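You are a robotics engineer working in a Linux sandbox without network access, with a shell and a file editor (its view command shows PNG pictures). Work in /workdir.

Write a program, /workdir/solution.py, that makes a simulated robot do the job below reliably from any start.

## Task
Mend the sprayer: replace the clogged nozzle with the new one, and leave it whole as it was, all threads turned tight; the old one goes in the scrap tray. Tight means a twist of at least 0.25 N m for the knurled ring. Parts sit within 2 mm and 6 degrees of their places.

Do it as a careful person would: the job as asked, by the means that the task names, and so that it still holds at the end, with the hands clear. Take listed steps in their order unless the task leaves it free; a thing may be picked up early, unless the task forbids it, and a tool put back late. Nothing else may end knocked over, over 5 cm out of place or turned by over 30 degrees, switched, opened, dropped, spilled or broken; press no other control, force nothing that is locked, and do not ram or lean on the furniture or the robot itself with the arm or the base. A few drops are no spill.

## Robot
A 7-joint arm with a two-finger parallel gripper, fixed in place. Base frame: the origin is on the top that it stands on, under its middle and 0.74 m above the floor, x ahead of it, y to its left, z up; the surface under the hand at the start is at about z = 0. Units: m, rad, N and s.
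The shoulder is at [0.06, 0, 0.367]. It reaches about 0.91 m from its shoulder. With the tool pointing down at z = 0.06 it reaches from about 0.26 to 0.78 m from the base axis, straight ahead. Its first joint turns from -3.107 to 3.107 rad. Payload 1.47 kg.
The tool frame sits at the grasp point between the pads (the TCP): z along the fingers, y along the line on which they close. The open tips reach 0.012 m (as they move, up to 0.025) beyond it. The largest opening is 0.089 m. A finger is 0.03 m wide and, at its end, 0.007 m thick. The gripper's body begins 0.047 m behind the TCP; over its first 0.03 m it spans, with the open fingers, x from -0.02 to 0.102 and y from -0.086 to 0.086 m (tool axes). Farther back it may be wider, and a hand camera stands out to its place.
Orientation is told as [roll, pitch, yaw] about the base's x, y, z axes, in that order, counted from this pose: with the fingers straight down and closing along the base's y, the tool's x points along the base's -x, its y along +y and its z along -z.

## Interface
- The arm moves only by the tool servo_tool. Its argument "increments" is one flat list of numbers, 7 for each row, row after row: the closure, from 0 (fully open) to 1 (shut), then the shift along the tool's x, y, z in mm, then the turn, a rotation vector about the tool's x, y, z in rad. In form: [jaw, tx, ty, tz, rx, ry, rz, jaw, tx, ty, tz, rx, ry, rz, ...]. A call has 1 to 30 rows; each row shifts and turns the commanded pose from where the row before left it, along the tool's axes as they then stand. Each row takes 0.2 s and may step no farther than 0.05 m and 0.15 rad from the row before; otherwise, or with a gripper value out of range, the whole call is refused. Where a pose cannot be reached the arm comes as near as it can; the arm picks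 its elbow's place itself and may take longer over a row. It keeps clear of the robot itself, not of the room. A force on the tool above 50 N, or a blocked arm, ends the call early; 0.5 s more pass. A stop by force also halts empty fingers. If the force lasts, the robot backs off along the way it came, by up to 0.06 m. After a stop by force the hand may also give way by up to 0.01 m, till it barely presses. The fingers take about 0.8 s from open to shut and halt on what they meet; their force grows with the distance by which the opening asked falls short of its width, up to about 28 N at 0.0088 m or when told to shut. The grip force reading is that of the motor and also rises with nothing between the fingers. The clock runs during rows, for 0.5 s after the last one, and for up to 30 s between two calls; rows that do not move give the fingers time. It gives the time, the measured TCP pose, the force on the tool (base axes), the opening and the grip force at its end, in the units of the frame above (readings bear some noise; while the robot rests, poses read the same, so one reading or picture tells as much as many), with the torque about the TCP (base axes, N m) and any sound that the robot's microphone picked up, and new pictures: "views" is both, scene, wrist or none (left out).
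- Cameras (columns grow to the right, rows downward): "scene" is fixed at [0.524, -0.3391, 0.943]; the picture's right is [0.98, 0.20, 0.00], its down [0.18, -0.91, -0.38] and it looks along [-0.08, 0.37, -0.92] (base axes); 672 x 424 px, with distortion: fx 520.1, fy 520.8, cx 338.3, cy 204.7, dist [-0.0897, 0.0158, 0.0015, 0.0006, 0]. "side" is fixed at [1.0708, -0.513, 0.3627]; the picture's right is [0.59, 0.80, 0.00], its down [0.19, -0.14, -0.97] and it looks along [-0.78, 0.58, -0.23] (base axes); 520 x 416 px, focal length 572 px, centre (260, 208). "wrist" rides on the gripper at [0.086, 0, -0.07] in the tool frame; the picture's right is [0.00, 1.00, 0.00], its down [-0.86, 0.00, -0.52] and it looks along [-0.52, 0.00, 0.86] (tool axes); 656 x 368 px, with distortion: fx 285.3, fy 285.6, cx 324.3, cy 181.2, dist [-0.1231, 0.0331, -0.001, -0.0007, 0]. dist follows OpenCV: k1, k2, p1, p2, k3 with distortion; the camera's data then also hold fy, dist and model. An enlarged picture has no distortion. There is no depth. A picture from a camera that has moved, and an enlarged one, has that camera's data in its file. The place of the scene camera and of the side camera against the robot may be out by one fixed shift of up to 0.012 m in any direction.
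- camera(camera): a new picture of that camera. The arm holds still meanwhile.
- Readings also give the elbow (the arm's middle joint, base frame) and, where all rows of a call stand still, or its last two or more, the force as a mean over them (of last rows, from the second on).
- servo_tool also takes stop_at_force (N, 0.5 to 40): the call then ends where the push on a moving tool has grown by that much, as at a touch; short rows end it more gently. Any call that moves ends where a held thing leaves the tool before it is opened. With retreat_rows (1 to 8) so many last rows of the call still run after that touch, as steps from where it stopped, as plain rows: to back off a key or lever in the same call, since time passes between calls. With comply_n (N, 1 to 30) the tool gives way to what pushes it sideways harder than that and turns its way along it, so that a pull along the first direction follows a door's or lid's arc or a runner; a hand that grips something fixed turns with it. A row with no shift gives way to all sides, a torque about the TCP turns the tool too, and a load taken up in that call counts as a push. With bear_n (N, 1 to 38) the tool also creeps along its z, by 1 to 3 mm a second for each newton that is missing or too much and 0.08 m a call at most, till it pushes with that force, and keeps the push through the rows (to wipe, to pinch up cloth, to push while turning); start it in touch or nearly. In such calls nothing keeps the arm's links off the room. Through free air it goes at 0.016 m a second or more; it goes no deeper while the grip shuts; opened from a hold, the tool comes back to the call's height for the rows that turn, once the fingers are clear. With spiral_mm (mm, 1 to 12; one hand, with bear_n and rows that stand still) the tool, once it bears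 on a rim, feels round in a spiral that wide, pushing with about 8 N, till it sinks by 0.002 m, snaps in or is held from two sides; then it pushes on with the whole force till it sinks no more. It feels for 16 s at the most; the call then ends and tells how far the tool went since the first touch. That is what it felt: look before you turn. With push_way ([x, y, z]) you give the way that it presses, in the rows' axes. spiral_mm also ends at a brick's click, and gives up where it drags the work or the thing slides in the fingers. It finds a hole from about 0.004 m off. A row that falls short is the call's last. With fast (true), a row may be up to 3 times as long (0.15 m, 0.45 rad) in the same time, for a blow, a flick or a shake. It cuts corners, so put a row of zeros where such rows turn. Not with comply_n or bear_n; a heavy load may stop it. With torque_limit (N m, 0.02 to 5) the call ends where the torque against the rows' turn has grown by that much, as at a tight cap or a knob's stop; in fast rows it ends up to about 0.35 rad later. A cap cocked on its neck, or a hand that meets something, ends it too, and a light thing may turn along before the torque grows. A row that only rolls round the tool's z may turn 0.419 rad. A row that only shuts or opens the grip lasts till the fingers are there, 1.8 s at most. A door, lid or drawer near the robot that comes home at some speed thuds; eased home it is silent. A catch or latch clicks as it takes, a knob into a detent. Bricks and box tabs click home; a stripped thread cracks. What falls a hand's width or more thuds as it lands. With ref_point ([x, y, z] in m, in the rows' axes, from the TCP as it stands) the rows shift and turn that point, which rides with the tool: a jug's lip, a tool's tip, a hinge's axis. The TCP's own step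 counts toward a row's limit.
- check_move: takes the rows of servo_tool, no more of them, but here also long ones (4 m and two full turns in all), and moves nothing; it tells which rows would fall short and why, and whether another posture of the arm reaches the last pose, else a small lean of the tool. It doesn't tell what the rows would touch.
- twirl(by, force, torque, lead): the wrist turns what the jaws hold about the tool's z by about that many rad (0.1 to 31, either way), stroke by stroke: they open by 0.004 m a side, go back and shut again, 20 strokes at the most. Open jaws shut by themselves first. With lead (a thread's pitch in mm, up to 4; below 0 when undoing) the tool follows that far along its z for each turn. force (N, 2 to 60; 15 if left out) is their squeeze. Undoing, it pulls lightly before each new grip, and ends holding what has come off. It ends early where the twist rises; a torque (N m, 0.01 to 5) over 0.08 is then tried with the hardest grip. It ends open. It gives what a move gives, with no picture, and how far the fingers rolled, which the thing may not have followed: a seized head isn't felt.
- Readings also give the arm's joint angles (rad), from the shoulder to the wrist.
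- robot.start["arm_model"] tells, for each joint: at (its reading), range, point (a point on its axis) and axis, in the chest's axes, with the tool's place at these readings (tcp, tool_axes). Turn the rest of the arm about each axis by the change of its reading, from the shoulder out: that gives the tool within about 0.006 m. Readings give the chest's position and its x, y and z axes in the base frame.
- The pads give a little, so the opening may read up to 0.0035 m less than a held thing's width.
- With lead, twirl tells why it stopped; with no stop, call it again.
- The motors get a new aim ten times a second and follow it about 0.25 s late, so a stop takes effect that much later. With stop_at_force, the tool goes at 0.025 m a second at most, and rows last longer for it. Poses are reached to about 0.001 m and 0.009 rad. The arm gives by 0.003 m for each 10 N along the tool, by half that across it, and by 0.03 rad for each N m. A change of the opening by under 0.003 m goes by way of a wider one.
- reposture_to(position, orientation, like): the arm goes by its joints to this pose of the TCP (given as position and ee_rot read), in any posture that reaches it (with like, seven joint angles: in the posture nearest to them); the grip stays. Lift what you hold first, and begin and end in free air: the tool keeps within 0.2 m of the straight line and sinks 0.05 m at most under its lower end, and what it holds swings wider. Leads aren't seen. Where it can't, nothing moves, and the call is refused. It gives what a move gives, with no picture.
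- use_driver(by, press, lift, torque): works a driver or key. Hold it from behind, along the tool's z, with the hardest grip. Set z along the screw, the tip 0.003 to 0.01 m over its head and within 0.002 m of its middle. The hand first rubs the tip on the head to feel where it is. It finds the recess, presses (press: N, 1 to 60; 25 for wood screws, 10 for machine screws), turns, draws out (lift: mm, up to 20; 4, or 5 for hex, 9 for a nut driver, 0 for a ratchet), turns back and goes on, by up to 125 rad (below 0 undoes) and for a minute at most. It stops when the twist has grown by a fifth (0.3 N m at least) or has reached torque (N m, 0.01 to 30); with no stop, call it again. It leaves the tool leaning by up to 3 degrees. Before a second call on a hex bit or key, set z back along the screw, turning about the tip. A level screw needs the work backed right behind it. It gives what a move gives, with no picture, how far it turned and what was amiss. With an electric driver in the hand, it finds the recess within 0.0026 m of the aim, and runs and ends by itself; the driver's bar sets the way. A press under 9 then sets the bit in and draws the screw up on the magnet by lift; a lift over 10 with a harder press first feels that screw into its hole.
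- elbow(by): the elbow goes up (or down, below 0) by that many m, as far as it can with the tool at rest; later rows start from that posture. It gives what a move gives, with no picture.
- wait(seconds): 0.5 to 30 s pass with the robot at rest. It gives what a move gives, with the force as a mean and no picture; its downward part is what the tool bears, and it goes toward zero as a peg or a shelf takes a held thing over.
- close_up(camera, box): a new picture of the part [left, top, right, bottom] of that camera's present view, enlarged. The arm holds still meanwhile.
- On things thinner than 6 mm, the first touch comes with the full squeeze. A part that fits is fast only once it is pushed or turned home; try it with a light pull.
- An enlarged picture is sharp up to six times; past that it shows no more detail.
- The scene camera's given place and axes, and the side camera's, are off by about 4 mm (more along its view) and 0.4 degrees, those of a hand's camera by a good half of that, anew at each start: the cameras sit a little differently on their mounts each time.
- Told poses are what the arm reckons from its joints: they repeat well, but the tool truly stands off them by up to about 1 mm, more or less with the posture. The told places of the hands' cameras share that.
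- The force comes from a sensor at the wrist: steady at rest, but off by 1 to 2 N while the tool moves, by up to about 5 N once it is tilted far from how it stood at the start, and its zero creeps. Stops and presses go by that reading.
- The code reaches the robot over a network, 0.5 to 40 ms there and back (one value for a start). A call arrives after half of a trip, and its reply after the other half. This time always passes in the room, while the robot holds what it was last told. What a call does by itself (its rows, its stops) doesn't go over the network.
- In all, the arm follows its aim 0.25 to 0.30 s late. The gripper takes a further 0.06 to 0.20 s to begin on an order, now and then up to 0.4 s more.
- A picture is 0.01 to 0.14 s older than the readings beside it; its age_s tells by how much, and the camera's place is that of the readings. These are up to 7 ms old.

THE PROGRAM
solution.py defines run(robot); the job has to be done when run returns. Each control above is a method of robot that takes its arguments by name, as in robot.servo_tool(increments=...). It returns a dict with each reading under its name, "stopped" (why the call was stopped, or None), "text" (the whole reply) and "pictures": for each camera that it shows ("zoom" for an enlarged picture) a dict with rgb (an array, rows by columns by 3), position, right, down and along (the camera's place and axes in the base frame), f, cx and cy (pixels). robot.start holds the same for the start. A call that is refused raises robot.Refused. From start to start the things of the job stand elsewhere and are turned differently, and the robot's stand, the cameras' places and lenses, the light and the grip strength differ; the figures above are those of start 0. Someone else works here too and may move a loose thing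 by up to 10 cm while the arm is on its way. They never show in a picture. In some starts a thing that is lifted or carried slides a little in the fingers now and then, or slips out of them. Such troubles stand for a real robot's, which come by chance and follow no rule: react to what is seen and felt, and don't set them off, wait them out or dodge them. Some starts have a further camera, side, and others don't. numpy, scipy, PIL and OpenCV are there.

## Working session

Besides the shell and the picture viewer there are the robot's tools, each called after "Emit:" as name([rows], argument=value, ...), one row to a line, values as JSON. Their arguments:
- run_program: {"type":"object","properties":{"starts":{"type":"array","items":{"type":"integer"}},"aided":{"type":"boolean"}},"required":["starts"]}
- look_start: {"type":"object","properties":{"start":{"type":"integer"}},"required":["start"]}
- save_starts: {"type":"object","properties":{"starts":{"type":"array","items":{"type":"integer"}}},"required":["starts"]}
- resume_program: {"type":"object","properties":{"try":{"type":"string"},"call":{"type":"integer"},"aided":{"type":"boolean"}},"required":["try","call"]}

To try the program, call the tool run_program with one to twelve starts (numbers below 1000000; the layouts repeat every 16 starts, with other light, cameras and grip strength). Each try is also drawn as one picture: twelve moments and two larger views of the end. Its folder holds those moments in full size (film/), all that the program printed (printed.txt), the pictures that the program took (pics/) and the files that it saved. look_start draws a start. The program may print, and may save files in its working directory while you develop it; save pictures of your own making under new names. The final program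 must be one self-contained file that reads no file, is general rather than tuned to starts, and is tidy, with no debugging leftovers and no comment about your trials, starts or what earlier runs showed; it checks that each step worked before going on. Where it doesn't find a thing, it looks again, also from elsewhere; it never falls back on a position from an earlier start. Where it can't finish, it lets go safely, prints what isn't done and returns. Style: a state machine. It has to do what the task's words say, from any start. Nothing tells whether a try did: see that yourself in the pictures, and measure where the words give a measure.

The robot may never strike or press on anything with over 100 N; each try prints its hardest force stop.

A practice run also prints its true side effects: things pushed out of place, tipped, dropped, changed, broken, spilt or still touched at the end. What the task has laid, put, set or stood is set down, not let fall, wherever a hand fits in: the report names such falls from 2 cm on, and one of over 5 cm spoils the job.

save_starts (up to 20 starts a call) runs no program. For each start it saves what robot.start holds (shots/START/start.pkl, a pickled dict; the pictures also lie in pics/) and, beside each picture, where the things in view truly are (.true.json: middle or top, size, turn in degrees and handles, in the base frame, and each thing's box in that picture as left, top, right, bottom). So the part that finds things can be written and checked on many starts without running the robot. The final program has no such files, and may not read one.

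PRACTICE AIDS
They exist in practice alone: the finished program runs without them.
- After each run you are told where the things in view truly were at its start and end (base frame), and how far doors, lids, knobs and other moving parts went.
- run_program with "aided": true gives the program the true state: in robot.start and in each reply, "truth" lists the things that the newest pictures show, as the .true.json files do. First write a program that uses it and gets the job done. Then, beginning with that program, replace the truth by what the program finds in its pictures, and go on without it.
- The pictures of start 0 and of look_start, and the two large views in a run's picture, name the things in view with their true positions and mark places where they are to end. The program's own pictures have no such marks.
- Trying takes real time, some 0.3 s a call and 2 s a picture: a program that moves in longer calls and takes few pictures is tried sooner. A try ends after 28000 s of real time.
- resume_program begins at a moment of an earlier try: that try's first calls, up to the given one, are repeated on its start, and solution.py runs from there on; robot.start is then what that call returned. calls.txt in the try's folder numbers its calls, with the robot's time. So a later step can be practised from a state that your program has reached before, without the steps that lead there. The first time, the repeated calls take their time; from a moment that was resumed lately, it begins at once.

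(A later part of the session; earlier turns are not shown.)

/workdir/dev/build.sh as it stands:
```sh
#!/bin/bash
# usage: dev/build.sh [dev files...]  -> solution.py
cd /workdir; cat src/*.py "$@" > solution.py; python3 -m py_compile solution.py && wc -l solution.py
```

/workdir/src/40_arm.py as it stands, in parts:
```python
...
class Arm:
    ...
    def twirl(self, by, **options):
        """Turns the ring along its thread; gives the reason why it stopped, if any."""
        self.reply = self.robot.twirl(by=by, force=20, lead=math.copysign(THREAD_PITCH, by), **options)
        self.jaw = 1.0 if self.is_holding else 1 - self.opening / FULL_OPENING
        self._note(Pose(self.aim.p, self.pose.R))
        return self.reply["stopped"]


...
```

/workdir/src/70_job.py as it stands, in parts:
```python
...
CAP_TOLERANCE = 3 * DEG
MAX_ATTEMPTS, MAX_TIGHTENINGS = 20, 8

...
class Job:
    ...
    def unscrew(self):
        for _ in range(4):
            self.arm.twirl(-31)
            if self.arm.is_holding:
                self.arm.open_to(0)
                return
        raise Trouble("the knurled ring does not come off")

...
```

```bash
cd /workdir; cat src/30_vision* src/60_scout*
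```

```text
# ---------------------------------------------------------------- pictures

CAMERA_MOUNT = Pose([0.0856, 0.0, -0.0707], [[0, -0.8558, -0.5172], [1, 0, 0], [0, -0.5172, 0.8558]])
EDGE_CONTRAST = 1.6
# Each colour as it differs from the table's: log(red / green), log(blue / green), log(brightness).
SWATCHES = np.array([
    (TABLE, 0, 0, 0), (TABLE, 0, 0, -0.8), (WHITE, 0.16, 0.07, 0.35), (GREY, 0.13, 0.12, -0.45),
    (DARK, 0.1, 0.08, -1.6), (DARK, -0.12, 0.12, -1.4), (BROWN, 0.48, -0.24, -1.3), (BRASS, 0.42, -0.85, -0.8),
    (BRASS, 0.25, -0.45, 0.4), (RED, 0.65, 0.05, -0.1), (RED, 1.0, 0.03, -1.3), (BLUE, -0.3, 0.5, -0.5)])
TONE_WEIGHTS = np.array([1, 1, 0.15], np.float32)


def tone(rgb):
    red, green, blue = np.moveaxis(np.log(cv2.GaussianBlur(rgb, (0, 0), 0.8) + 8), -1, 0)
    return np.stack([red - green, blue - green, (red + green + blue) / 3], -1)


def table_tone(views):
    """The table's colour in this light: the greenest of the large, well-lit surfaces."""
    tones = np.concatenate([tone(view.rgb)[::4, ::4].reshape(-1, 3) for view in views])
    tones = tones[tones[:, 2] > np.percentile(tones[:, 2], 35)]
    middle = np.median(tones[np.argsort(tones[:, 0] + tones[:, 1])[:len(tones) // 4]], 0)
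    for _ in range(3):
        middle = np.median(tones[np.linalg.norm((tones - middle)[:, :2], axis=1) < 0.06], 0)
    return middle


class View:
    """A picture of the hand camera, with the hand's place and the camera's mount."""

    def __init__(self, picture, tcp, opening, mount):
        rgb = np.ascontiguousarray(picture["rgb"][..., :3])
        self.f, self.centre = picture["f"], np.array([picture["cx"], picture["cy"]], float)
        if picture.get("dist") is not None:
            plain = np.array([[self.f, 0, self.centre[0]], [0, self.f, self.centre[1]], [0, 0, 1]])
            lens = plain.copy()
            lens[1, 1] = picture.get("fy", self.f)
            rgb = cv2.undistort(rgb, lens, np.array(picture["dist"], float), None, plain)
        self.rgb = rgb.astype(np.float32)
        self.size = np.array(rgb.shape[1::-1])
        self.image = 60 * np.log(cv2.GaussianBlur(self.rgb, (0, 0), 0.9) + 25)
        axes = np.c_[picture["right"], picture["down"], picture["along"]]
        self.tool = Pose(tcp, Rotation.from_matrix(axes @ CAMERA_MOUNT.R.T).as_matrix())
        self.fingers = (Shape(blocks=finger_blocks(opening, 1.0), spacing=20), self.tool)
        self.camera = self.tool * mount
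        self.colours = None

    def project(self, points):
        q = self.camera.local(points)
        return self.f * q[..., :2] / np.maximum(q[..., 2:], 0.005) + self.centre

    def ray(self, pixel):
        return unit(self.camera.R @ [*(pixel - self.centre) / self.f, 1])

    def at_height(self, pixel, z):
        ray = self.ray(pixel)
        return self.camera.p + ray * (z - self.camera.p[2]) / min(ray[2], -0.001)

    def scale(self, point):
        """Pixels per metre at a point."""
        return self.f / max(self.camera.local(point)[2], 0.02)

    def cover(self, shape, pose):
        """The pixels that a shape covers; bores count as filled."""
        mask = np.zeros(self.size[::-1], np.uint8)
        for piece in [shape.points] if len(shape.profile) else shape.blocks:
            if self.camera.local(pose(piece))[:, 2].max() > 0:
                cv2.fillConvexPoly(mask, cv2.convexHull(self.project(pose(piece)).round().astype(np.int32)), 1)
        return mask.astype(bool)

    def name_colours(self, table):
        tones = tone(self.rgb) - table
        apart = [np.square((tones - swatch) * TONE_WEIGHTS).sum(-1) for swatch in SWATCHES[:, 1:].astype(np.float32)]
        self.colours = SWATCHES[:, 0].astype(np.uint8)[np.argmin(apart, 0)]
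        self.blank(*self.fingers)

    def blank(self, shape, pose):
        self.colours[self.cover(shape, pose)] = UNKNOWN

    def colour_at(self, points):
        column, row = np.moveaxis(self.project(points).round().astype(int) + 1, -1, 0)
        framed = np.pad(self.colours, 1, constant_values=UNKNOWN)
        return framed[row.clip(0, self.size[1] + 1), column.clip(0, self.size[0] + 1)]

    def sees(self, points, others=()):
        """Which points lie in the picture and are hidden neither by the fingers nor by the others."""
        pixels = self.project(points)
        seen = (pixels > 3).all(1) & (pixels < self.size - 4).all(1)
        for shape, pose in (self.fingers, *others):
            seen[seen] = ~shape.hides(pose.local(points[seen]), pose.local(self.camera.p))
        return seen

    def outline(self, shape, pose, others=()):
        """The visible edge points of a shape: in its own frame, in the picture, and their normals there."""
        edges = shape.edges(pose.local(self.camera.p))
        edges = edges[self.sees(pose(edges[:, 0]), [(shape, pose), *others])]
        pixels = self.project(pose(edges[:, 0]))
        along = unit(self.project(pose(edges[:, 0] + CELL * edges[:, 1])) - pixels)
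        return edges[:, 0], pixels, along[:, ::-1] * [1, -1]

    def nearest_edges(self, pixels, normals, reach):
        """For each pixel, the offset along its normal to a clear edge, and that edge's clearness (0 to 1)."""
        steps = np.arange(-math.ceil(reach) - 2.0, math.ceil(reach) + 2.5)
        line = pixels[:, None] + steps[None, :, None] * normals[:, None]
        aside = 1.5 * (normals[:, ::-1] * [1, -1])[:, None]
        left, middle, right = (cv2.remap(self.image, (line + k * aside).astype(np.float32), None,
                                         cv2.INTER_LINEAR, borderMode=cv2.BORDER_REPLICATE) for k in (-1, 0, 1))
        mean = (left + middle + right) / 3
        across = np.linalg.norm(mean[:, 2:] - mean[:, :-2], axis=2) / 2
        along = np.linalg.norm(right - left, axis=2)[:, 2:-2] / 3
        before, peak, after = across[:, :-2], across[:, 1:-1], across[:, 2:]
        clear = clearness(peak, along) * ((peak >= before) & (peak > after))
        offset = steps[2:-2] + 0.5 * (before - after) / np.minimum(before - 2 * peak + after, -1e-6)
        best = np.argmax(clear * peak ** 0.15 * np.exp(-(steps[2:-2] / reach) ** 2), axis=1)
        rows = np.arange(len(pixels))
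        return np.clip(offset[rows, best], -reach - 1, reach + 1), clear[rows, best]

    def edge_maps(self, count, shrink):
        """How clear an edge runs near each place, for so many directions, on a coarser grid."""
        image = cv2.GaussianBlur(self.image, (0, 0), 1.0)
        dy, dx = np.gradient(image, axis=(0, 1))
        slopes = [np.linalg.norm(math.cos(a) * dx + math.sin(a) * dy, axis=2) for a in all_round(count) / 2]
        near = np.ones((2 * shrink + 1,) * 2, np.uint8)
        return [cv2.dilate(clearness(across, slopes[k - count // 2]), near)[::shrink, ::shrink]
                for k, across in enumerate(slopes)]


def clearness(across, along):
    excess = np.maximum(across - 1.5 * along, 0) ** 2
    return excess / (excess + EDGE_CONTRAST ** 2)


def fit(views, arrange, spread, others=(), reaches=(8, 5, 3, 2, 2)):
    """Adjusts numbers until the edges of a model lie on those of the pictures.

    arrange(numbers) gives the model as (shape, pose) pairs, and may set the views' cameras.
    spread is how far each number is expected to lie from zero; others only hide the model.
    Returns the numbers and the share of the model's edges borne out by the worst of the pictures.
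    """
    spread = np.array(spread, float)
    numbers = np.zeros(len(spread))
    for reach in reaches:
        model = arrange(numbers)
        matches = []
        for view, (k, (shape, pose)) in itertools.product(views, enumerate(model)):
            points, pixels, normals = view.outline(shape, pose, [*model[:k], *model[k + 1:], *others])
            if len(points) >= 12:
                offset, clear = view.nearest_edges(pixels, normals, reach)
                matches.append((view, k, points, normals, pixels + offset[:, None] * normals, clear))
        if not matches:
            return numbers, 0.0

        def misses(values):
            placed = arrange(values)
            return np.concatenate([((view.project(placed[k][1](points)) - found) * normals).sum(1)
                                   for view, k, points, normals, found, _ in matches])

        clear = np.concatenate([match[5] for match in matches])
        miss = misses(numbers)
        slope = np.stack([(misses(numbers + nudge) - miss) / 1e-3 for nudge in np.diag(spread * 1e-3)], 1)
        step = np.zeros(len(spread))
        for width in (reach, 0.6 * reach, 0.4 * reach, 0.4 * reach):
            weight = clear / (1 + ((miss + slope @ step) / width) ** 2) ** 2 / (6 * reach)
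            step = -np.linalg.solve((slope.T * weight) @ slope + np.eye(len(spread)),
                                    slope.T @ (weight * miss) + numbers / spread)
        numbers = numbers + step * spread
    arrange(numbers)
    borne_out = clear * np.exp(-((miss + slope @ step) / 1.6) ** 2)
    owner = np.concatenate([[views.index(match[0])] * len(match[2]) for match in matches])
    return numbers, min(borne_out[owner == k].sum() / ((owner == k).sum() + 1e-6) for k in range(len(views)))


def refine(views, shape, pose, others=(), shift=(0.003, 0.003, 0.003), tilt=0.1, reaches=(12, 8, 5, 3, 2, 2)):
    """Fits a shape's pose; shift (base axes) and tilt tell how far out it may be."""
    def placed(numbers):
        return (pose * Pose(shape.middle, turn(numbers[3:])) * Pose(-shape.middle)).shifted(numbers[:3])

    spread = np.maximum([*shift, tilt, tilt, 0.2 if shape.blocks else 0], 1e-6)
    numbers, support = fit(views, lambda n: [(shape, placed(n))], spread, others, reaches)
    return placed(numbers), support


def agreement(views, pattern, places):
    """How well the colours in the views agree with a pattern, for each place (x, y, yaw)."""
    x, y, yaw = places.T[:, :, None]
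    score = np.ones(len(places))
    for colours, points in pattern:
        px, py, pz = points.T
        world = np.stack([x + np.cos(yaw) * px - np.sin(yaw) * py, y + np.sin(yaw) * px + np.cos(yaw) * py,
                          pz + 0 * x], -1)
        found = np.stack([view.colour_at(world) for view in views])
        score *= np.isin(found, colours).sum((0, 2)) / ((found != UNKNOWN).sum((0, 2)) + 0.2 * len(points))
    return score ** (1 / len(pattern))


GRID_STEP = 0.01
GRID = np.mgrid[-0.1:1.0:GRID_STEP, -0.9:0.9:GRID_STEP].transpose(1, 2, 0)


def locate(views, fixture):
    """Searches the whole table for a fixture's colours; gives its pose, or None."""
    places = np.c_[GRID.reshape(-1, 2), np.zeros(GRID[..., 0].size)]
    places = places[agreement(views, fixture.pattern[:1], places) > 0.15]
    offsets = np.c_[np.zeros((24, 2)), all_round(24)]
    steps = np.array(list(itertools.product((-1, 0, 1), repeat=3))) * [0.006, 0.006, 0.1]
    for shrink in (1, 0.7, 0.5, 0.3, 0.2):
        places = (places[:, None] + offsets).reshape(-1, 3)
        score = agreement(views, fixture.pattern, places)
        places, offsets = places[np.argsort(-score)[:30]], steps * shrink
    if score.max(initial=0) < 0.6:
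        return None
    x, y, yaw = places[0]
    pose = on_table(x, y, yaw)
    best = max(views, key=lambda view: np.count_nonzero(view.colour_at(pose(fixture.shape.points)) != UNKNOWN))
    return refine([best], fixture.shape, pose, shift=(0.004, 0.004, 0), tilt=0, reaches=(8, 6, 4, 3, 2))[0]


def patches(view, part, others):
    """Where the view shows patches of the part's colour and about its size, apart from the others."""
    mask = np.isin(view.colours, part.colours)
    for shape, pose in others:
        mask &= ~cv2.dilate(view.cover(shape, pose).astype(np.uint8), np.ones((5, 5), np.uint8)).astype(bool)
    mask = cv2.morphologyEx(mask.astype(np.uint8), cv2.MORPH_OPEN, np.ones((3, 3), np.uint8))
    _, _, stats, middles = cv2.connectedComponentsWithStats(mask)
    for (_, _, width, height, area), middle in zip(stats[1:], middles[1:]):
        point = view.at_height(middle, part.shape.middle[2])
        size = 2 * part.shape.radius * view.scale(point)
        if area > 0.03 * size ** 2 and max(width, height) < 1.5 * size:
            yield point, area / size ** 2


def colour_share(view, part, pose):
    seen = view.colours[view.cover(part.shape, pose)]
    return np.isin(seen, part.colours).sum() / (np.count_nonzero(seen != UNKNOWN) + 1)


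def best_matches(view, part, poses, count):
    """Slides the outline of each pose over the picture; gives the best few, moved to where they match."""
    shrink, directions, border = 4, 12, 100
    own_colour = cv2.blur(np.isin(view.colours, part.colours).astype(np.float32), (41, 41))[::shrink, ::shrink]
    maps = [np.pad(edges, border) for edges in view.edge_maps(directions, shrink)]
    rows, columns = own_colour.shape
    matches = []
    for pose in poses:
        middle = pose(part.shape.middle)
        _, pixels, normals = view.outline(part.shape, pose)
        offsets = ((pixels - view.project(middle)) / shrink).round().astype(int).clip(-border, border) + border
        ways = (np.arctan2(normals[:, 1], normals[:, 0]) / math.pi * directions).round().astype(int) % directions
        score = sum(maps[way][v:v + rows, u:u + columns] for (u, v), way in zip(offsets, ways)) / (len(ways) + 20)
        score = score + 0.2 * cv2.dilate(own_colour, np.ones((21, 21), np.uint8))
        pixel = shrink * np.array(np.unravel_index(score.argmax(), score.shape)[::-1])
        matches.append((score.max(), pose.shifted(view.at_height(pixel, middle[2]) - middle)))
    return [pose for _, pose in sorted(matches, key=lambda match: -match[0])[:count]]


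def meeting_point(views, points):
    """Where the views' lines of sight through the points come nearest, and by how much they miss."""
    rays = [unit(point - view.camera.p) for view, point in zip(views, points)]
    across = [np.eye(3) - np.outer(ray, ray) for ray in rays]
    meeting = np.linalg.lstsq(sum(across), sum(a @ p for a, p in zip(across, points)), rcond=None)[0]
    return meeting, sum(length(a @ (meeting - p)) for a, p in zip(across, points))


# ---------------------------------------------------------------- finding things

SURE, LIKELY = 0.5, 0.33
LOOK_OPENING = 0.06
SURVEY_BEARINGS = np.array([0.9, 0.45, 0, -0.45, -0.9])


def upright(pose):
    return Pose(pose.p, shortest_turn(pose.axis, UP) @ pose.R)


def resting_poses(part, point, floor):
    """The ways in which a part can come to rest at a place."""
    spins = all_round(4) / 2 if part.has_horns else [0]
    rests = [(0, 0), (math.pi, 0), *((part.lying, heading) for heading in all_round(36))]
    return [resting(part.shape, *point[:2], tilt, heading, spin, floor) for tilt, heading in rests for spin in spins]


def recognise(view, part, expected, guesses, others):
    """The part's pose in one view, or None. It is tried where expected first, then each guess anywhere."""
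    def judged(pose):
        pose, support = refine([view], part.shape, pose, others, shift=[0.004] * 3, tilt=0.15)
        if part.has_horns and support > LIKELY / 2:
            pose, support = max((refine([view], part.shape, pose.spun(angle), others, reaches=(8, 4, 2))
                                 for angle in wrap(all_round(12) / 2, math.pi)), key=lambda fitted: fitted[1])
        return support * min(1, colour_share(view, part, pose) / 0.15), pose

    found = [judged(expected)]
    if found[0][0] < SURE:
        found += map(judged, best_matches(view, part, [expected, *guesses], 8))
    score, pose = max(found, key=lambda judgement: judgement[0])
    return pose if score > LIKELY else None


class Scout:
    """Finds things with the hand camera and notes them on the bench."""

    def __init__(self, camera, mover):
        self.camera, self.mover, self.arm, self.bench = camera, mover, mover.arm, mover.bench

    def survey(self, reach=0.40, shift=0.0):
        """Pictures of the whole table, from high above it."""
        self.arm.follow([np.r_[self.arm.polar[:2], 0.42, self.arm.polar[3:]]])
        self.arm.open_to(FULL_OPENING)
        views = []
        for bearing in SURVEY_BEARINGS * math.copysign(1, self.arm.polar[1]) + shift:
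            self.arm.follow([np.array([reach, bearing, 0.40, 0, -0.5, 0])])
            views.append(self.camera.look())
        return views

    def note_fixtures(self, views, fixtures):
        """The leaflet comes first, since its pictures would pass for the things themselves."""
        for view in views:
            view.camera = view.tool * self.camera.mount
            view.name_colours(self.camera.table)
        for fixture in (LEAFLET_STAND, *fixtures):
            pose = locate(views, fixture) or self.bench.poses.get(fixture)
            if pose:
                self.bench.poses[fixture] = pose
            elif fixture is not NOZZLE_BLOCK:
                raise Trouble(f"the {fixture.name} is not to be seen")
            if fixture is LEAFLET_STAND:
                for view in views:
                    view.blank(LEAFLET, pose)

    def calibrate(self):
        """Looks at the sprayer from all sides, to learn its exact place and how the camera is mounted."""
        guess = self.bench.poses[SPRAYER]
        place = max(reach_of(guess.p), 0.225), bearing_of(guess.p)
        views = []
        for height, spin in ((0.3, 0), (0.2, 1.3), (0.2, 2.5), (0.165, 0.6), (0.2, 0), (0.2, -1.3), (0.2, -2.5),
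                             (0.165, -1.9)):
            self.mover.travel(from_polar(*place, height, spin=spin))
            views.append(self.camera.look_at(guess.p + 0.06 * UP, 0.32) if height > 0.25 else
                         self.camera.look_at(guess.p + 0.115 * UP))

        def mount(n):
            return CAMERA_MOUNT * Pose(n[:3], turn(n[3:6]))

        def model(n):
            for view in views:
                view.camera = view.tool * mount(n)
            sprayer = guess.shifted([*n[6:8], 0]).spun(n[8])
            return [(PLATE, sprayer), (RING, sprayer.shifted(RING_HOME * UP)),
                    (CAP, sprayer.shifted([*n[9:11], AIR_CAP.seat]).spun(n[11]))]

        spread = [0.003] * 3 + [0.005] * 3 + [0.004, 0.004, 0.05, 0.0005, 0.0005, 0.05]
        numbers, support = fit(views, model, spread, [(BODY, guess)], (32, 24, 20, 16, 12, 8, 5, 3, 2, 2))
        if support < 0.25:
            raise Trouble("the sprayer does not look as expected")
        self.camera.mount = mount(numbers)
        for thing, (_, pose) in zip((SPRAYER, KNURLED_RING, AIR_CAP), model(numbers)):
            self.bench.poses[thing] = pose

    def sightings(self, views, part):
        """Places on the table where the views show the part's colour, the largest patch first."""
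        alike = [(thing.shape, pose) for thing, pose in self.bench.poses.items()
                 if thing is not part and set(thing.colours) & set(part.colours)]
        alike += [(shape, self.bench.poses[SPRAYER]) for shape in (BODY, BOSS)]
        found = sorted((patch for view in views for patch in patches(view, part, alike)), key=lambda patch: -patch[1])
        return [point for point, _ in found if self.bench.is_on_table(point)]

    def leads(self, part, last):
        """Places at which to look for a part that is no longer where it was, from near to far."""
        self.mover.travel(from_polar(np.clip(reach_of(last) - 0.03, 0.33, 0.55), bearing_of(last), 0.32, inward=-0.4))
        yield from sorted(self.sightings([self.camera.look()], part), key=lambda point: length(point - last))[:4]
        sprayer = self.bench.poses[SPRAYER]
        yield sprayer.p + 0.125 * UP
        views = self.survey()
        self.note_fixtures(views, (SCRAP_TRAY, NOZZLE_BLOCK))
        yield from self.sightings(views, part)[:12]
        yield from sprayer(np.r_[marks([0], [45], 25), marks([52], [32], 25)])
        yield from self.bench.poses[SCRAP_TRAY](marks([35], [22], 15))

    def _close_view(self, part, point, other=None):
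        """A close picture of a point, from another side than the other picture."""
        options = [(cost, hand, LOOK_OPENING, None) for cost, hand in self.bench.viewpoints(point)
                   if other is None or 1.1 < abs(wrap(hand.yaw - other.tool.yaw)) < 2.3]
        self.mover.travel_to_best(options, lambda hand: hand, but=part)
        return self.camera.look_at(point)

    def _measure_at(self, part, expected):
        """The part's pose from two close pictures that agree, or None if it is not there."""
        others, seat = self.bench.solids(part), self.bench.seat(part)
        views, poses = [], []
        for _ in range(5):
            point = middle_of(part, expected)
            views = [*views[-1:], self._close_view(part, point, *views[-1:])]
            guesses = resting_poses(part, point, self.bench.floor_at(point, part))
            if length((point - seat.p)[:2]) < 0.06:
                guesses.append(seat)
            expected = recognise(views[-1], part, expected, guesses, others)
            if expected is None:
                return None
            poses = [*poses[-1:], expected]
            meeting, miss = meeting_point(views, [middle_of(part, pose) for pose in poses])
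            if len(views) == 2 and miss < 0.003:
                pose, support = max((refine(views, part.shape, pose.shifted(meeting - middle_of(part, pose)), others)
                                     for pose in poses), key=lambda fitted: fitted[1])
                if support > LIKELY and pose.tilt < 3 * DEG:
                    return refine(views, part.shape, upright(pose), others, tilt=0)[0]
                if support > LIKELY:
                    return pose
        return None

    def measure(self, part):
        """Finds the part, where it was or else by a search, and notes its exact pose."""
        was = self.bench.poses[part]
        pose, tried = self._measure_at(part, was), []
        leads = self.leads(part, middle_of(part, was))
        while pose is None:
            point = next(leads, None)
            if point is None:
                raise Trouble(f"the {part.name} is not to be found")
            if all(length(point - other) > 0.025 for other in tried) and reach_of(point) < 0.76:
                tried.append(point)
                pose = self._measure_at(part, Pose(point - part.shape.middle))
        if part.has_horns and pose.R[:, 0] @ was.R[:, 0] < 0:
            pose = pose.spun(math.pi)
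        self.bench.poses[part] = pose
        return pose

    def between_fingers(self, hold):
        """How the part really lies in the hand's frame, or None if it is not seen there."""
        part, hand = hold.part, self.arm.pose
        expected = hand * hold.pose
        middle = middle_of(part, hold.pose)
        guesses = [hand * Pose(middle, turn_y(pitch)) * Pose(-middle) * hold.pose
                   for pitch in np.arange(-30, 31, 7.5) * DEG]
        view = self.camera.look_at(middle_of(part, expected), 0.11)
        pose = recognise(view, part, expected, guesses, self.bench.solids(part))
        return pose and hand.inverse() * pose

    def follow_tray(self):
        """Hovers by the tray until two pictures agree on its place."""
        for _ in range(5):
            was = self.bench.poses[SCRAP_TRAY]
            self.mover.travel(from_polar(min(reach_of(was.p), 0.64), bearing_of(was.p), 0.2, spin=1.2))
            view = self.camera.look()
            view.blank(LEAFLET, self.bench.poses[LEAFLET_STAND])
            if self.mover.hold:
                view.blank(self.mover.hold.part.shape, self.arm.pose * self.mover.hold.pose)
            self.bench.poses[SCRAP_TRAY] = locate([view], SCRAP_TRAY) or was
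            if self.bench.poses[SCRAP_TRAY] is not was and length(self.bench.poses[SCRAP_TRAY].p - was.p) < 0.008:
                return self.bench.poses[SCRAP_TRAY]
        raise Trouble("the scrap tray is not to be seen")
```

```bash
cd /workdir; cat dev/rec.py dev/watch.py; ls dev runs keep
```

```text
import pickle, sys, time, traceback
np.set_printoptions(precision=4, suppress=True, linewidth=200)
class Recorder:
    """dev only: logs calls, keeps pictures with readings and truth"""
    def __init__(s, robot):
        s._r = robot; s.start = robot.start; s.Refused = robot.Refused; s.last = robot.start; s.n = 0; s.k = 0; s.truth = {}; s.tag = ''
        s.note(robot.start)
    def note(s, r):
        for t in r.get('truth') or []: s.truth.setdefault(t['name'], {}).update(t)
    def __getattr__(s, name):
        def call(**k):
            r = getattr(s._r, name)(**k); s.k += 1; s.note(r)
            if name in ('camera', 'close_up'):
                p = list(r['pictures'].values())[0]
                pickle.dump(dict(pic=p, pose=(s.last['position'], s.last['ee_rot']), opening=s.last['opening'], truth=r.get('truth'), tag=s.tag), open('v%03d.pkl' % s.n, 'wb'))
                print('      #%d pic v%03d %s' % (s.k, s.n, s.tag)); s.n += 1
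            elif name == 'check_move':
                if 'would fall short' in r: print('      #%d short' % s.k, str(r['would fall short'])[:150])
            else:
                s.last = r; o = {a: b for a, b in k.items() if a != 'increments'}
                print('      #%d %s%s %s t%.0f p%s r%s F%s T%s op %s/%s j7 %.2f %s %s %s' % (s.k, name[:5], len(k.get('increments', [])) // 7 or '', o or '', r['time_s'], r['position'], r['ee_rot'], r['contact_force'], r['wrist_torque'][2], r['opening'], r['finger_force'], r['joint angles'][6], r.get('fingers rolled', ''), r['stopped'] or '', r.get('sound', '')))
            return r
        return call
def logged(main):
    def run(robot):
        out = sys.stdout; sys.stdout = open('log.txt', 'w', buffering=1)
        try: main(Recorder(robot))
        except Exception: traceback.print_exc(file=sys.stdout); out.write(traceback.format_exc()[-600:])
        sys.stdout.close(); sys.stdout = out
        L = [l for l in open('log.txt') if l.startswith('!')]
        print(''.join(L)[-700:])
    return run


def _tr(robot, name):
    t = robot.truth.get(name) or {}
    return t.get('centre'), t.get('yaw'), t.get('tilt')
def _wrap_states(robot):
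    for name in 'survey calibrate look grip lift carry fit put_down tighten check_top turn_cap check_scrap finish recover unscrew abandon'.split():
        def deco(f, name=name):
            @functools.wraps(f)
            def g(self):
                robot.tag = name + ' ' + (self.part.name if self.moves else ''); t0 = time.process_time()
                print('==', robot.tag, self.moves[0][1] if self.moves else '', 'call', robot.k)
                try: return f(self)
                except Exception as e:
                    print('! #%d %s: %r' % (robot.k, robot.tag, e)); raise
            return g
        if hasattr(Job, name): setattr(Job, name, deco(getattr(Job, name)))
    m0 = Scout.measure
    def measure(self, part):
        p = m0(self, part); c, yaw, tilt = _tr(robot, part.name)
        err = ((middle_of(part, p) - c) * 1000).round(1) if c else None
        print('   measured', part.name, (p.p * 1000).round(1), 'tilt %.1f yaw %.1f' % (p.tilt / DEG, p.yaw / DEG), 'err', err, 'true', yaw, tilt)
        if not os.path.exists('mount.pkl'): pickle.dump((self.camera.mount.p, self.camera.mount.R, self.camera.table), open('mount.pkl', 'wb'))
        return p
    Scout.measure = measure
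    b0 = Scout.between_fingers
    def between(self, hold):
        p = b0(self, hold); c, yaw, tilt = _tr(robot, hold.part.name)
        if p is None: print('! #%d not seen between fingers' % robot.k); return p
        m = middle_of(hold.part, hold.pose)
        print('   in hand: expected', (m * 1000).round(1), 'seen off', ((middle_of(hold.part, p) - m) * 1000).round(1), (turn_of(p.R @ hold.pose.R.T) / DEG).round(1), 'true off', ((self.arm.pose.local(c) - m) * 1000).round(1) if c else None)
        return p
    Scout.between_fingers = between
    global recognise
    r0 = recognise
    def recognise(view, part, expected, guesses, others):
        t0 = time.process_time(); p = r0(view, part, expected, guesses, others)
        print('   recognise', part.name, p and 'sup %.2f col %.2f tilt %.0f' % (refine([view], part.shape, p, others, reaches=(2,))[1], colour_share(view, part, p), p.tilt / DEG), '%.1fs' % (time.process_time() - t0))
        return p
import os
@logged
def run(robot):
    _wrap_states(robot)
    job = Job(robot); job.run()
    print('! end: moves left', len(job.moves), 'tight', job.is_tight, 'tightenings', job.tightenings, 'pics', robot.n)
dev:
build.sh
cal1.py
chk_mount.py
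common.py
dims.py
e1.py
e10.py
e11.py
e2.py
e3.py
e4.py
e5.py
e6.py
e7.py
e8.py
e9.py
exp_lib.py
mont.py
mount0.pkl
rec.py
t_cal.py
t_dry.py
t_plan.py
t_survey.py
watch.py

keep:
src_018

runs:
002_start0
003_start0
004_start0
005_start0
006_start0
007_start0
008_start10
008_start12
008_start14
008_start15
008_start4
008_start7
009_start0
009_start12
009_start3
009_start8
010_start0
011_start17
011_start18
011_start21
011_start24
011_start25
011_start27
011_start29
011_start31
012_start0
013_start0
014_start1
014_start10
014_start11
014_start15
014_start2
014_start4
014_start5
014_start8
015_start11
016_start5
017_start1
018_start1
018_start11
018_start13
018_start3
018_start5
018_start9
```

```bash
cd /workdir; sed -i 's/        for _ in range(4):\n            self.arm.twirl(-31)/X/' src/70_job.py; python3 - <<'E'
p='src/70_job.py'; s=open(p).read()
s=s.replace("for _ in range(4):\n            self.arm.twirl(-31)","for _ in range(MAX_TWIRLS):\n            self.arm.twirl(-31)")
s=s.replace("for _ in range(4):\n            reason = self.arm.twirl(31","for _ in range(MAX_TWIRLS):\n            reason = self.arm.twirl(31")
s=s.replace("MAX_ATTEMPTS, MAX_TIGHTENINGS = 20, 8","MAX_ATTEMPTS, MAX_TIGHTENINGS, MAX_TWIRLS = 20, 8, 6")
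open(p,'w').write(s)
E
dev/build.sh dev/rec.py dev/watch.py
```

```text
1649 solution.py
```

Emit:
run_program(starts=[6,7,12,14,8,16,20,26], aided=true)

```text
start 6: the program ran to its end; ended at 634 s after 295 calls; force stops 0; side effects: none; picture: runs/019_start6/film.png
truly, at the start (base frame, m): new nozzle middle [0.407, 0.001, 0.021], turned 89.0 degrees; air cap middle [0.325, 0.075, 0.127], turned 0.0 degrees; knurled ring middle [0.325, 0.075, 0.106], turned 0.0 degrees; scrap tray top [0.605, 0.035, 0.004], turned 0.0 degrees
truly, at the end (base frame, m): new nozzle middle [0.325, 0.075, 0.107], turned 89.0 degrees; air cap middle [0.325, 0.075, 0.127], turned 1.0 degrees; knurled ring middle [0.325, 0.075, 0.106], turned -123.0 degrees; clogged nozzle middle [0.605, 0.035, 0.025], turned 119.0 degrees; scrap tray top [0.605, 0.035, 0.004], turned 0.0 degrees; scrap tray middle [0.605, 0.035, 0.014], turned 0.0 degrees; nozzle block middle [0.47, 0.13, 0.009], turned 0.0 degrees; leaflet middle [0.427, 0.315, 0.133], turned -3.0 degrees
! end: moves left 0 tight True tightenings 1 pics 70

start 7: the program ran to its end; ended at 622 s after 297 calls; force stops 0; side effects: none; picture: runs/019_start7/film.png
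truly, at the start (base frame, m): new nozzle middle [0.453, 0.048, 0.021], turned 133.0 degrees; air cap middle [0.325, 0.125, 0.127], turned 0.0 degrees; knurled ring middle [0.325, 0.125, 0.106], turned 0.0 degrees; scrap tray top [0.605, 0.085, 0.004], turned 0.0 degrees
truly, at the end (base frame, m): new nozzle middle [0.325, 0.125, 0.107], turned 148.0 degrees; air cap middle [0.325, 0.125, 0.127], turned 0.0 degrees; knurled ring middle [0.325, 0.125, 0.106], turned -91.0 degrees; clogged nozzle middle [0.605, 0.085, 0.025], turned 120.0 degrees; scrap tray top [0.605, 0.085, 0.004], turned 0.0 degrees; scrap tray middle [0.605, 0.085, 0.014], turned 0.0 degrees; nozzle block middle [0.47, 0.18, 0.009], turned 0.0 degrees; leaflet middle [0.387, 0.441, 0.133], turned -7.0 degrees
! end: moves left 0 tight True tightenings 1 pics 70

start 12: the program ran to its end; ended at 619 s after 301 calls; force stops 0; side effects: none; picture: runs/019_start12/film.png
truly, at the start (base frame, m): new nozzle middle [0.541, 0.004, 0.021], turned 146.0 degrees; air cap middle [0.475, 0.125, 0.127], turned 0.0 degrees; knurled ring middle [0.475, 0.125, 0.106], turned 0.0 degrees; scrap tray top [0.755, 0.085, 0.004], turned 0.0 degrees; leaflet middle [0.42, 0.361, 0.133], turned 2.0 degrees; nozzle block middle [0.62, 0.18, 0.009], turned 0.0 degrees; scrap tray middle [0.755, 0.085, 0.014], turned 0.0 degrees
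truly, at the end (base frame, m): new nozzle middle [0.475, 0.125, 0.107], turned 161.0 degrees; air cap middle [0.475, 0.125, 0.127], turned -1.0 degrees; knurled ring middle [0.475, 0.125, 0.106], turned 98.0 degrees; clogged nozzle middle [0.755, 0.081, 0.025], turned 108.0 degrees; scrap tray top [0.755, 0.085, 0.004], turned 0.0 degrees; scrap tray middle [0.755, 0.085, 0.014], turned 0.0 degrees; nozzle block middle [0.62, 0.18, 0.009], turned 0.0 degrees
! end: moves left 0 tight True tightenings 1 pics 70

start 14: the program ran to its end; ended at 874 s after 446 calls; force stops 0; side effects: none; picture: runs/019_start14/film.png
truly, at the start (base frame, m): new nozzle middle [0.52, 0.063, 0.021], turned 175.0 degrees; air cap middle [0.375, 0.075, 0.127], turned 0.0 degrees; knurled ring middle [0.375, 0.075, 0.106], turned 0.0 degrees; scrap tray top [0.655, 0.035, 0.004], turned 0.0 degrees
truly, at the end (base frame, m): new nozzle middle [0.375, 0.075, 0.107], turned 172.0 degrees; air cap middle [0.374, 0.075, 0.127], turned 1.0 degrees; knurled ring middle [0.375, 0.075, 0.106], turned 72.0 degrees; clogged nozzle middle [0.659, 0.039, 0.025], turned 134.0 degrees; scrap tray top [0.655, 0.035, 0.004], turned 0.0 degrees; scrap tray middle [0.655, 0.035, 0.014], turned 0.0 degrees; nozzle block middle [0.52, 0.13, 0.009], turned 0.0 degrees
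! end: moves left 0 tight True tightenings 4 pics 97

start 8: the program ran to its end; ended at 701 s after 318 calls; force stops 0; side effects: none; picture: runs/019_start8/film.png
truly, at the start (base frame, m): new nozzle middle [0.336, -0.228, 0.021], turned -14.0 degrees; air cap middle [0.283, -0.177, 0.127], turned -45.0 degrees; knurled ring middle [0.283, -0.177, 0.106], turned -45.0 degrees; scrap tray top [0.453, -0.403, 0.004], turned -45.0 degrees; nozzle block middle [0.424, -0.24, 0.009], turned -45.0 degrees; scrap tray middle [0.453, -0.403, 0.014], turned -45.0 degrees
truly, at the end (base frame, m): new nozzle middle [0.283, -0.177, 0.107], turned -13.0 degrees; air cap middle [0.283, -0.177, 0.127], turned -45.0 degrees; knurled ring middle [0.283, -0.177, 0.106], turned 44.0 degrees; clogged nozzle middle [0.452, -0.403, 0.025], turned 45.0 degrees; scrap tray top [0.453, -0.403, 0.004], turned -45.0 degrees; scrap tray middle [0.453, -0.403, 0.014], turned -45.0 degrees; nozzle block middle [0.424, -0.24, 0.009], turned -45.0 degrees; leaflet middle [0.558, -0.093, 0.133], turned -59.0 degrees
! #218 not seen between fingers
! #218 grip air cap: Trouble('the air cap has moved')
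! end: moves left 0 tight True tightenings 1 pics 75

start 16: the program ran to its end; ended at 648 s after 319 calls; force stops 0; side effects: none; picture: runs/019_start16/film.png
truly, at the start (base frame, m): new nozzle middle [0.487, -0.02, 0.021], turned -143.0 degrees; air cap middle [0.325, 0.025, 0.127], turned 0.0 degrees; knurled ring middle [0.325, 0.025, 0.106], turned 0.0 degrees; scrap tray top [0.605, -0.015, 0.004], turned 0.0 degrees
truly, at the end (base frame, m): new nozzle middle [0.325, 0.025, 0.107], turned -145.0 degrees; air cap middle [0.325, 0.026, 0.127], turned -1.0 degrees; knurled ring middle [0.325, 0.025, 0.106], turned 92.0 degrees; clogged nozzle middle [0.605, -0.016, 0.025], turned 116.0 degrees; scrap tray top [0.605, -0.015, 0.004], turned 0.0 degrees; scrap tray middle [0.605, -0.015, 0.014], turned 0.0 degrees; nozzle block middle [0.47, 0.08, 0.009], turned 0.0 degrees; leaflet middle [0.365, 0.285, 0.133], turned -6.0 degrees
! #156 not seen between fingers
! #156 grip new nozzle: Trouble('the new nozzle has moved')
! end: moves left 0 tight True tightenings 1 pics 75

start 20: the program ran to its end; ended at 629 s after 305 calls; force stops 0; side effects: none; picture: runs/019_start20/film.png
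truly, at the start (base frame, m): new nozzle middle [0.59, 0.048, 0.021], turned -21.0 degrees; air cap middle [0.475, 0.075, 0.127], turned 0.0 degrees; knurled ring middle [0.475, 0.075, 0.106], turned 0.0 degrees; scrap tray top [0.755, 0.035, 0.004], turned 0.0 degrees; nozzle block middle [0.62, 0.13, 0.009], turned 0.0 degrees; leaflet middle [0.427, 0.356, 0.133], turned 7.0 degrees
truly, at the end (base frame, m): new nozzle middle [0.475, 0.075, 0.107], turned -22.0 degrees; air cap middle [0.475, 0.075, 0.127], turned 0.0 degrees; knurled ring middle [0.475, 0.075, 0.106], turned 66.0 degrees; clogged nozzle middle [0.755, 0.034, 0.025], turned 140.0 degrees; scrap tray top [0.755, 0.035, 0.004], turned 0.0 degrees; scrap tray middle [0.755, 0.035, 0.014], turned 0.0 degrees; nozzle block middle [0.62, 0.13, 0.009], turned 0.0 degrees
! #47 carry knurled ring: Trouble('the knurled ring has slid in the fingers')
! end: moves left 0 tight True tightenings 1 pics 71

start 26: the program ran to its end; ended at 677 s after 319 calls; force stops 0; side effects: none; picture: runs/019_start26/film.png
truly, at the start (base frame, m): new nozzle middle [0.445, -0.082, 0.021], turned 11.0 degrees; air cap middle [0.325, 0.025, 0.127], turned 0.0 degrees; knurled ring middle [0.325, 0.025, 0.106], turned 0.0 degrees; scrap tray top [0.605, -0.015, 0.004], turned 0.0 degrees; nozzle block middle [0.47, 0.08, 0.009], turned 0.0 degrees; leaflet middle [0.284, 0.27, 0.133], turned -8.0 degrees; scrap tray middle [0.605, -0.015, 0.014], turned 0.0 degrees
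truly, at the end (base frame, m): new nozzle middle [0.325, 0.025, 0.107], turned 26.0 degrees; air cap middle [0.325, 0.025, 0.127], turned 0.0 degrees; knurled ring middle [0.325, 0.025, 0.106], turned -154.0 degrees; clogged nozzle middle [0.605, -0.015, 0.025], turned 109.0 degrees; scrap tray top [0.605, -0.015, 0.004], turned 0.0 degrees; scrap tray middle [0.605, -0.015, 0.014], turned 0.0 degrees; nozzle block middle [0.47, 0.08, 0.009], turned 0.0 degrees
! end: moves left 0 tight True tightenings 1 pics 70
```

```bash
cd /workdir/runs/019_start14; n=$(grep -n '^== tighten' log.txt | head -1 | cut -d: -f1); tail -n +$n log.txt | grep -E '^==|measured|twirl|in hand|^!' | cut -c1-230
```

```text
== tighten   call 267
   in hand: expected [-0.5  0.3 19. ] seen off [ 0.3 -0.2 -1.1] [ 0.1 -0.2  0. ] true off [ 0.2 -0.2 -0.5]
      #274 twirl {'by': 31, 'force': 20, 'lead': 1.5, 'torque': 0.4} t560 p[0.3751, 0.0753, 0.1264] r[-0.009, 0.005, 0.791] F[-0.3, -0.3, 0.0] T0.0 op 0.0668/0.0 j7 2.61 18.326  
      #275 twirl {'by': 31, 'force': 20, 'lead': 1.5, 'torque': 0.4} t595 p[0.3748, 0.0749, 0.1252] r[0.005, -0.005, -2.309] F[-0.4, -0.3, 0.3] T0.0 op 0.0664/0.1 j7 -0.58 4.032 the twist at the wrist rose to the torque asked for 
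== check_top   call 277
   measured knurled ring [374.8  75.1  91.1] tilt 0.0 yaw 90.2 err [-0.2  0.1  0.6] true 68.0 0
   measured air cap [374.4  74.9 113.7] tilt 0.0 yaw -10.5 err [-0.6 -0.1 -0.1] true -10.0 0
== turn_cap   call 289
   in hand: expected [-0.1  0.  18.9] seen off [ 0.3  0.  -0.6] [-0.   0.1 -0. ] true off [0.  0.2 0.6]
      #296 twirl {'by': -1.5, 'force': 20, 'lead': -1.5} t633 p[0.3751, 0.0746, 0.1255] r[0.0, 0.004, -0.871] F[-0.2, -0.2, -0.3] T0.0 op 0.0672/0.0 j7 -2.05 -1.501  
   measured air cap [374.5  74.9 114. ] tilt 0.0 yaw -9.9 err [-0.5 -0.1  0.1] true -10.0 0
   in hand: expected [-0.1  0.6 22.2] seen off [-0.2 -0.  -0.1] [-0.4 -0.1 -0.4] true off [0.4 0.2 0.1]
== tighten   call 317
   in hand: expected [-0.2 -0.  19.2] seen off [ 0.4  0.1 -0.7] [-0.   0.1 -0. ] true off [0.  0.2 0.5]
      #324 twirl {'by': 31, 'force': 20, 'lead': 1.5, 'torque': 0.4} t679 p[0.3757, 0.0754, 0.1257] r[0.0, -0.003, -2.498] F[-0.4, -0.7, 0.1] T0.0 op 0.0668/0.0 j7 -0.41 0.0 the twist at the wrist rose to the torque asked for 
== check_top   call 326
   measured knurled ring [375.   75.1  91.1] tilt 0.0 yaw 90.2 err [0.  0.1 0.6] true 73.0 0
   measured air cap [374.6  74.8 113.8] tilt 0.0 yaw -4.2 err [-0.4 -0.2 -0.1] true -4.0 0
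== turn_cap   call 338
   in hand: expected [-0.4  0.1 19.8] seen off [ 0.1 -0.2 -0.6] [ 0.  0. -0.] true off [-0.1  0.1  0.6]
      #345 twirl {'by': -1.5, 'force': 20, 'lead': -1.5} t715 p[0.3749, 0.0755, 0.1274] r[0.0, 0.002, -1.119] F[-0.5, -0.3, 0.2] T0.0 op 0.0676/0.1 j7 -1.81 -1.501  
   measured air cap [374.6  74.9 113.8] tilt 0.0 yaw -4.2 err [-0.4 -0.1 -0. ] true -4.0 0
   in hand: expected [-0.2 -0.2 22.4] seen off [-0.2 -0.  -0.2] [-0.2 -0.4 -0.1] true off [ 0.4  0.1 -0. ]
== tighten   call 363
   in hand: expected [ 0.4 -0.3 19.1] seen off [0.1 0.2 0.9] [ 0. -0.  0.] true off [-0.1  0.1  1.4]
      #371 twirl {'by': 31, 'force': 20, 'lead': 1.5, 'torque': 0.4} t760 p[0.3753, 0.0747, 0.127] r[0.0, 0.002, 2.17] F[-0.2, -0.4, 0.1] T0.0 op 0.0672/0.0 j7 1.19 1.431 the twist at the wrist rose to the torque asked for 
== check_top   call 373
   measured knurled ring [374.8  75.1  91. ] tilt 0.0 yaw 90.2 err [-0.2  0.1  0.5] true 72.0 0
   measured air cap [374.6  74.8 114. ] tilt 0.0 yaw 3.4 err [-0.4 -0.2  0.2] true 4.0 0
== turn_cap   call 385
   in hand: expected [ 0.3 -0.6 18.9] seen off [ 0.1  0.2 -0.7] [-0.2  0.1 -0. ] true off [-0.1  0.2  0.5]
      #395 twirl {'by': -1.5, 'force': 20, 'lead': -1.5} t799 p[0.3757, 0.0747, 0.1266] r[0.0, -0.002, -0.333] F[-0.5, -0.6, -0.1] T-0.01 op 0.0676/0.0 j7 -2.58 -1.501  
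   measured air cap [374.6  74.6 113.9] tilt 0.0 yaw 3.3 err [-0.4 -0.4  0.1] true 4.0 0
   in hand: expected [-0.1  0.3 22.5] seen off [-0.3 -0.2 -0.1] [-0.1 -0.3  0.3] true off [ 0.5 -0.1  0.1]
== tighten   call 414
   in hand: expected [ 0.3 -0.1 19.3] seen off [0.1 0.1 0. ] [0. 0. 0.] true off [0.1 0.2 0.6]
      #421 twirl {'by': 31, 'force': 20, 'lead': 1.5, 'torque': 0.4} t846 p[0.375, 0.0749, 0.1259] r[0.003, 0.003, 2.236] F[-0.1, -0.3, 0.4] T0.0 op 0.0668/0.1 j7 1.14 1.431 the twist at the wrist rose to the torque asked for 
== check_top   call 423
   measured knurled ring [375.1  75.   91. ] tilt 0.0 yaw 90.2 err [ 0.1 -0.   0.5] true 72.0 0
   measured air cap [374.3  74.9 113.6] tilt 0.0 yaw 0.7 err [ 0.3 -0.1 -0.3] true 1.0 0
== check_scrap   call 435
   measured clogged nozzle [659.2  38.6   4.1] tilt 0.0 yaw 134.6 err [ 0.2 -0.4  0.2] true 134.0 0
== finish   call 445
! end: moves left 0 tight True tightenings 4 pics 97
```

View /workdir/runs/019_start14/film.png

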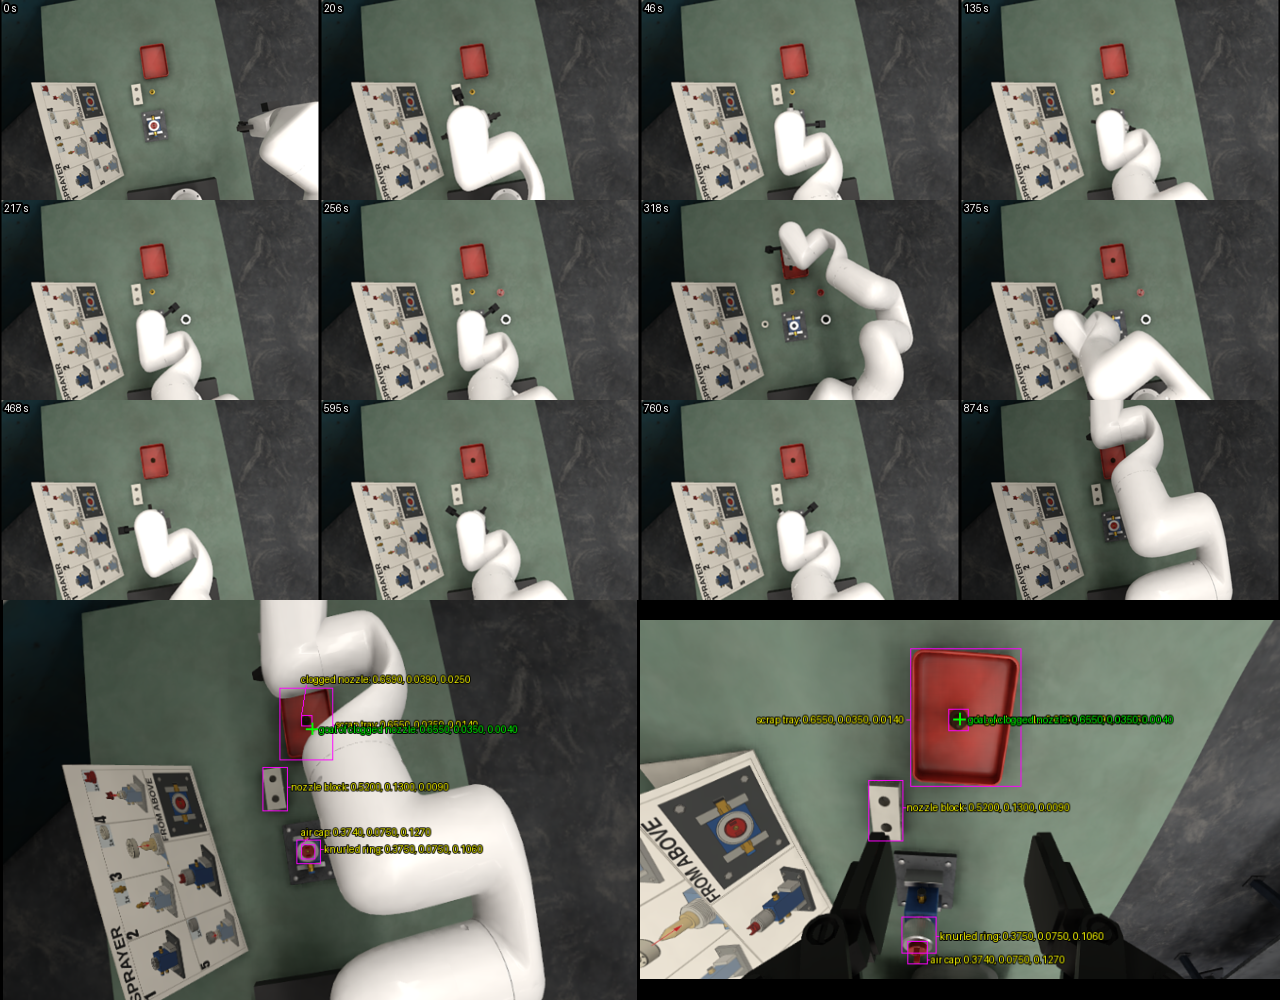

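```bash
cd /workdir/runs; for r in 019_start6 019_start7 019_start12 019_start8 018_start5; do echo $r; grep 'measured baffle' $r/log.txt | cut -c1-130; done; grep -n -A12 '^== look baffle' 019_start6/log.txt | grep pic | cut -c1-80; tail -5 019_start14/calls.txt | cut -c1-150
```

```text
019_start6
   measured baffle ring [324.7  75.2 103.8] tilt 0.0 yaw 179.9 err [-0.3  0.2 -0.2] true 10.0 0
   measured baffle ring [ 300.  -159.7   -0. ] tilt 0.0 yaw 131.1 err [ 0.   0.3 -0. ] true -39.0 0
   measured baffle ring [ 300.2 -159.8    0.1] tilt 0.0 yaw 131.1 err [0.2 0.2 0.1] true -39.0 0
   measured baffle ring [325.1  75.8 103.9] tilt 0.0 yaw 179.9 err [ 0.1  0.8 -0.1] true 9.0 0
019_start7
   measured baffle ring [324.3 124.7 103.9] tilt 0.0 yaw 180.0 err [ 0.2 -0.3 -0.1] true 22.0 0
   measured baffle ring [439.9 -40.6   0. ] tilt 0.0 yaw 150.8 err [-0.1 -0.6  0. ] true -8.0 0
   measured baffle ring [439.9 -40.5   0.1] tilt 0.0 yaw 150.8 err [-0.1 -0.5  0.1] true -8.0 0
   measured baffle ring [325.4 125.6 104.1] tilt 0.0 yaw -179.9 err [0.4 0.6 0.1] true 21.0 0
019_start12
   measured baffle ring [474.7 124.5 103.9] tilt 0.0 yaw -179.8 err [-0.3  0.5 -0.1] true 1.0 0
   measured baffle ring [339.4   0.4   0.4] tilt 0.0 yaw 168.6 err [0.4 0.4 0.4] true -11.0 0
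   measured baffle ring [339.2   0.2   0.2] tilt 0.0 yaw 168.6 err [0.1 0.2 0.2] true -11.0 0
   measured baffle ring [475.1 125.  104.3] tilt 0.0 yaw -179.5 err [ 0.  -0.   0.3] true 1.0 0
019_start8
   measured baffle ring [ 282.5 -175.9  103.9] tilt 0.0 yaw 135.0 err [ 0.5  0.1 -0.1] true -24.0 0
   measured baffle ring [340.9 -60.1  -0.1] tilt 0.0 yaw 168.1 err [-0.1 -0.1 -0.1] true 8.0 0
   measured baffle ring [340.7 -60.3  -0.5] tilt 0.0 yaw 168.1 err [-0.3 -0.3 -0.5] true 8.0 0
   measured baffle ring [ 283.4 -177.   103.6] tilt 0.0 yaw 135.2 err [ 0.4  0.  -0.4] true -26.0 0
018_start5
   measured baffle ring [324.4 124.5 103.9] tilt 0.0 yaw 0.1 err [ 0.4 -0.5 -0.1] true 21.0 0
   measured baffle ring [460.   80.1   0. ] tilt 0.0 yaw -21.9 err [-0.   0.1  0. ] true -1.0 0
   measured baffle ring [459.8  80.    0.1] tilt 0.0 yaw -21.9 err [-0.1 -0.   0.1] true -1.0 0
   measured baffle ring [325.8 124.5 104.3] tilt 0.0 yaw -15.0 err [ 0.8 -0.5  0.3] true 5.0 0
112-      #89 pic v025 look baffle ring
115-      #92 pic v026 look baffle ring
142-      #111 pic v029 look baffle ring
145-      #114 pic v030 look baffle ring
150-      #117 pic v031 look clogged nozzle
229-      #176 pic v044 look baffle ring
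232-      #179 pic v045 look baffle ring
261-      #200 pic v048 look baffle ring
264-      #203 pic v049 look baffle ring
269-      #206 pic v050 look air cap
442 868.1 s close_up
443 868.3 s check_move
444 871.1 s servo_tool
445 871.1 s close_up
446 873.8 s servo_tool
```

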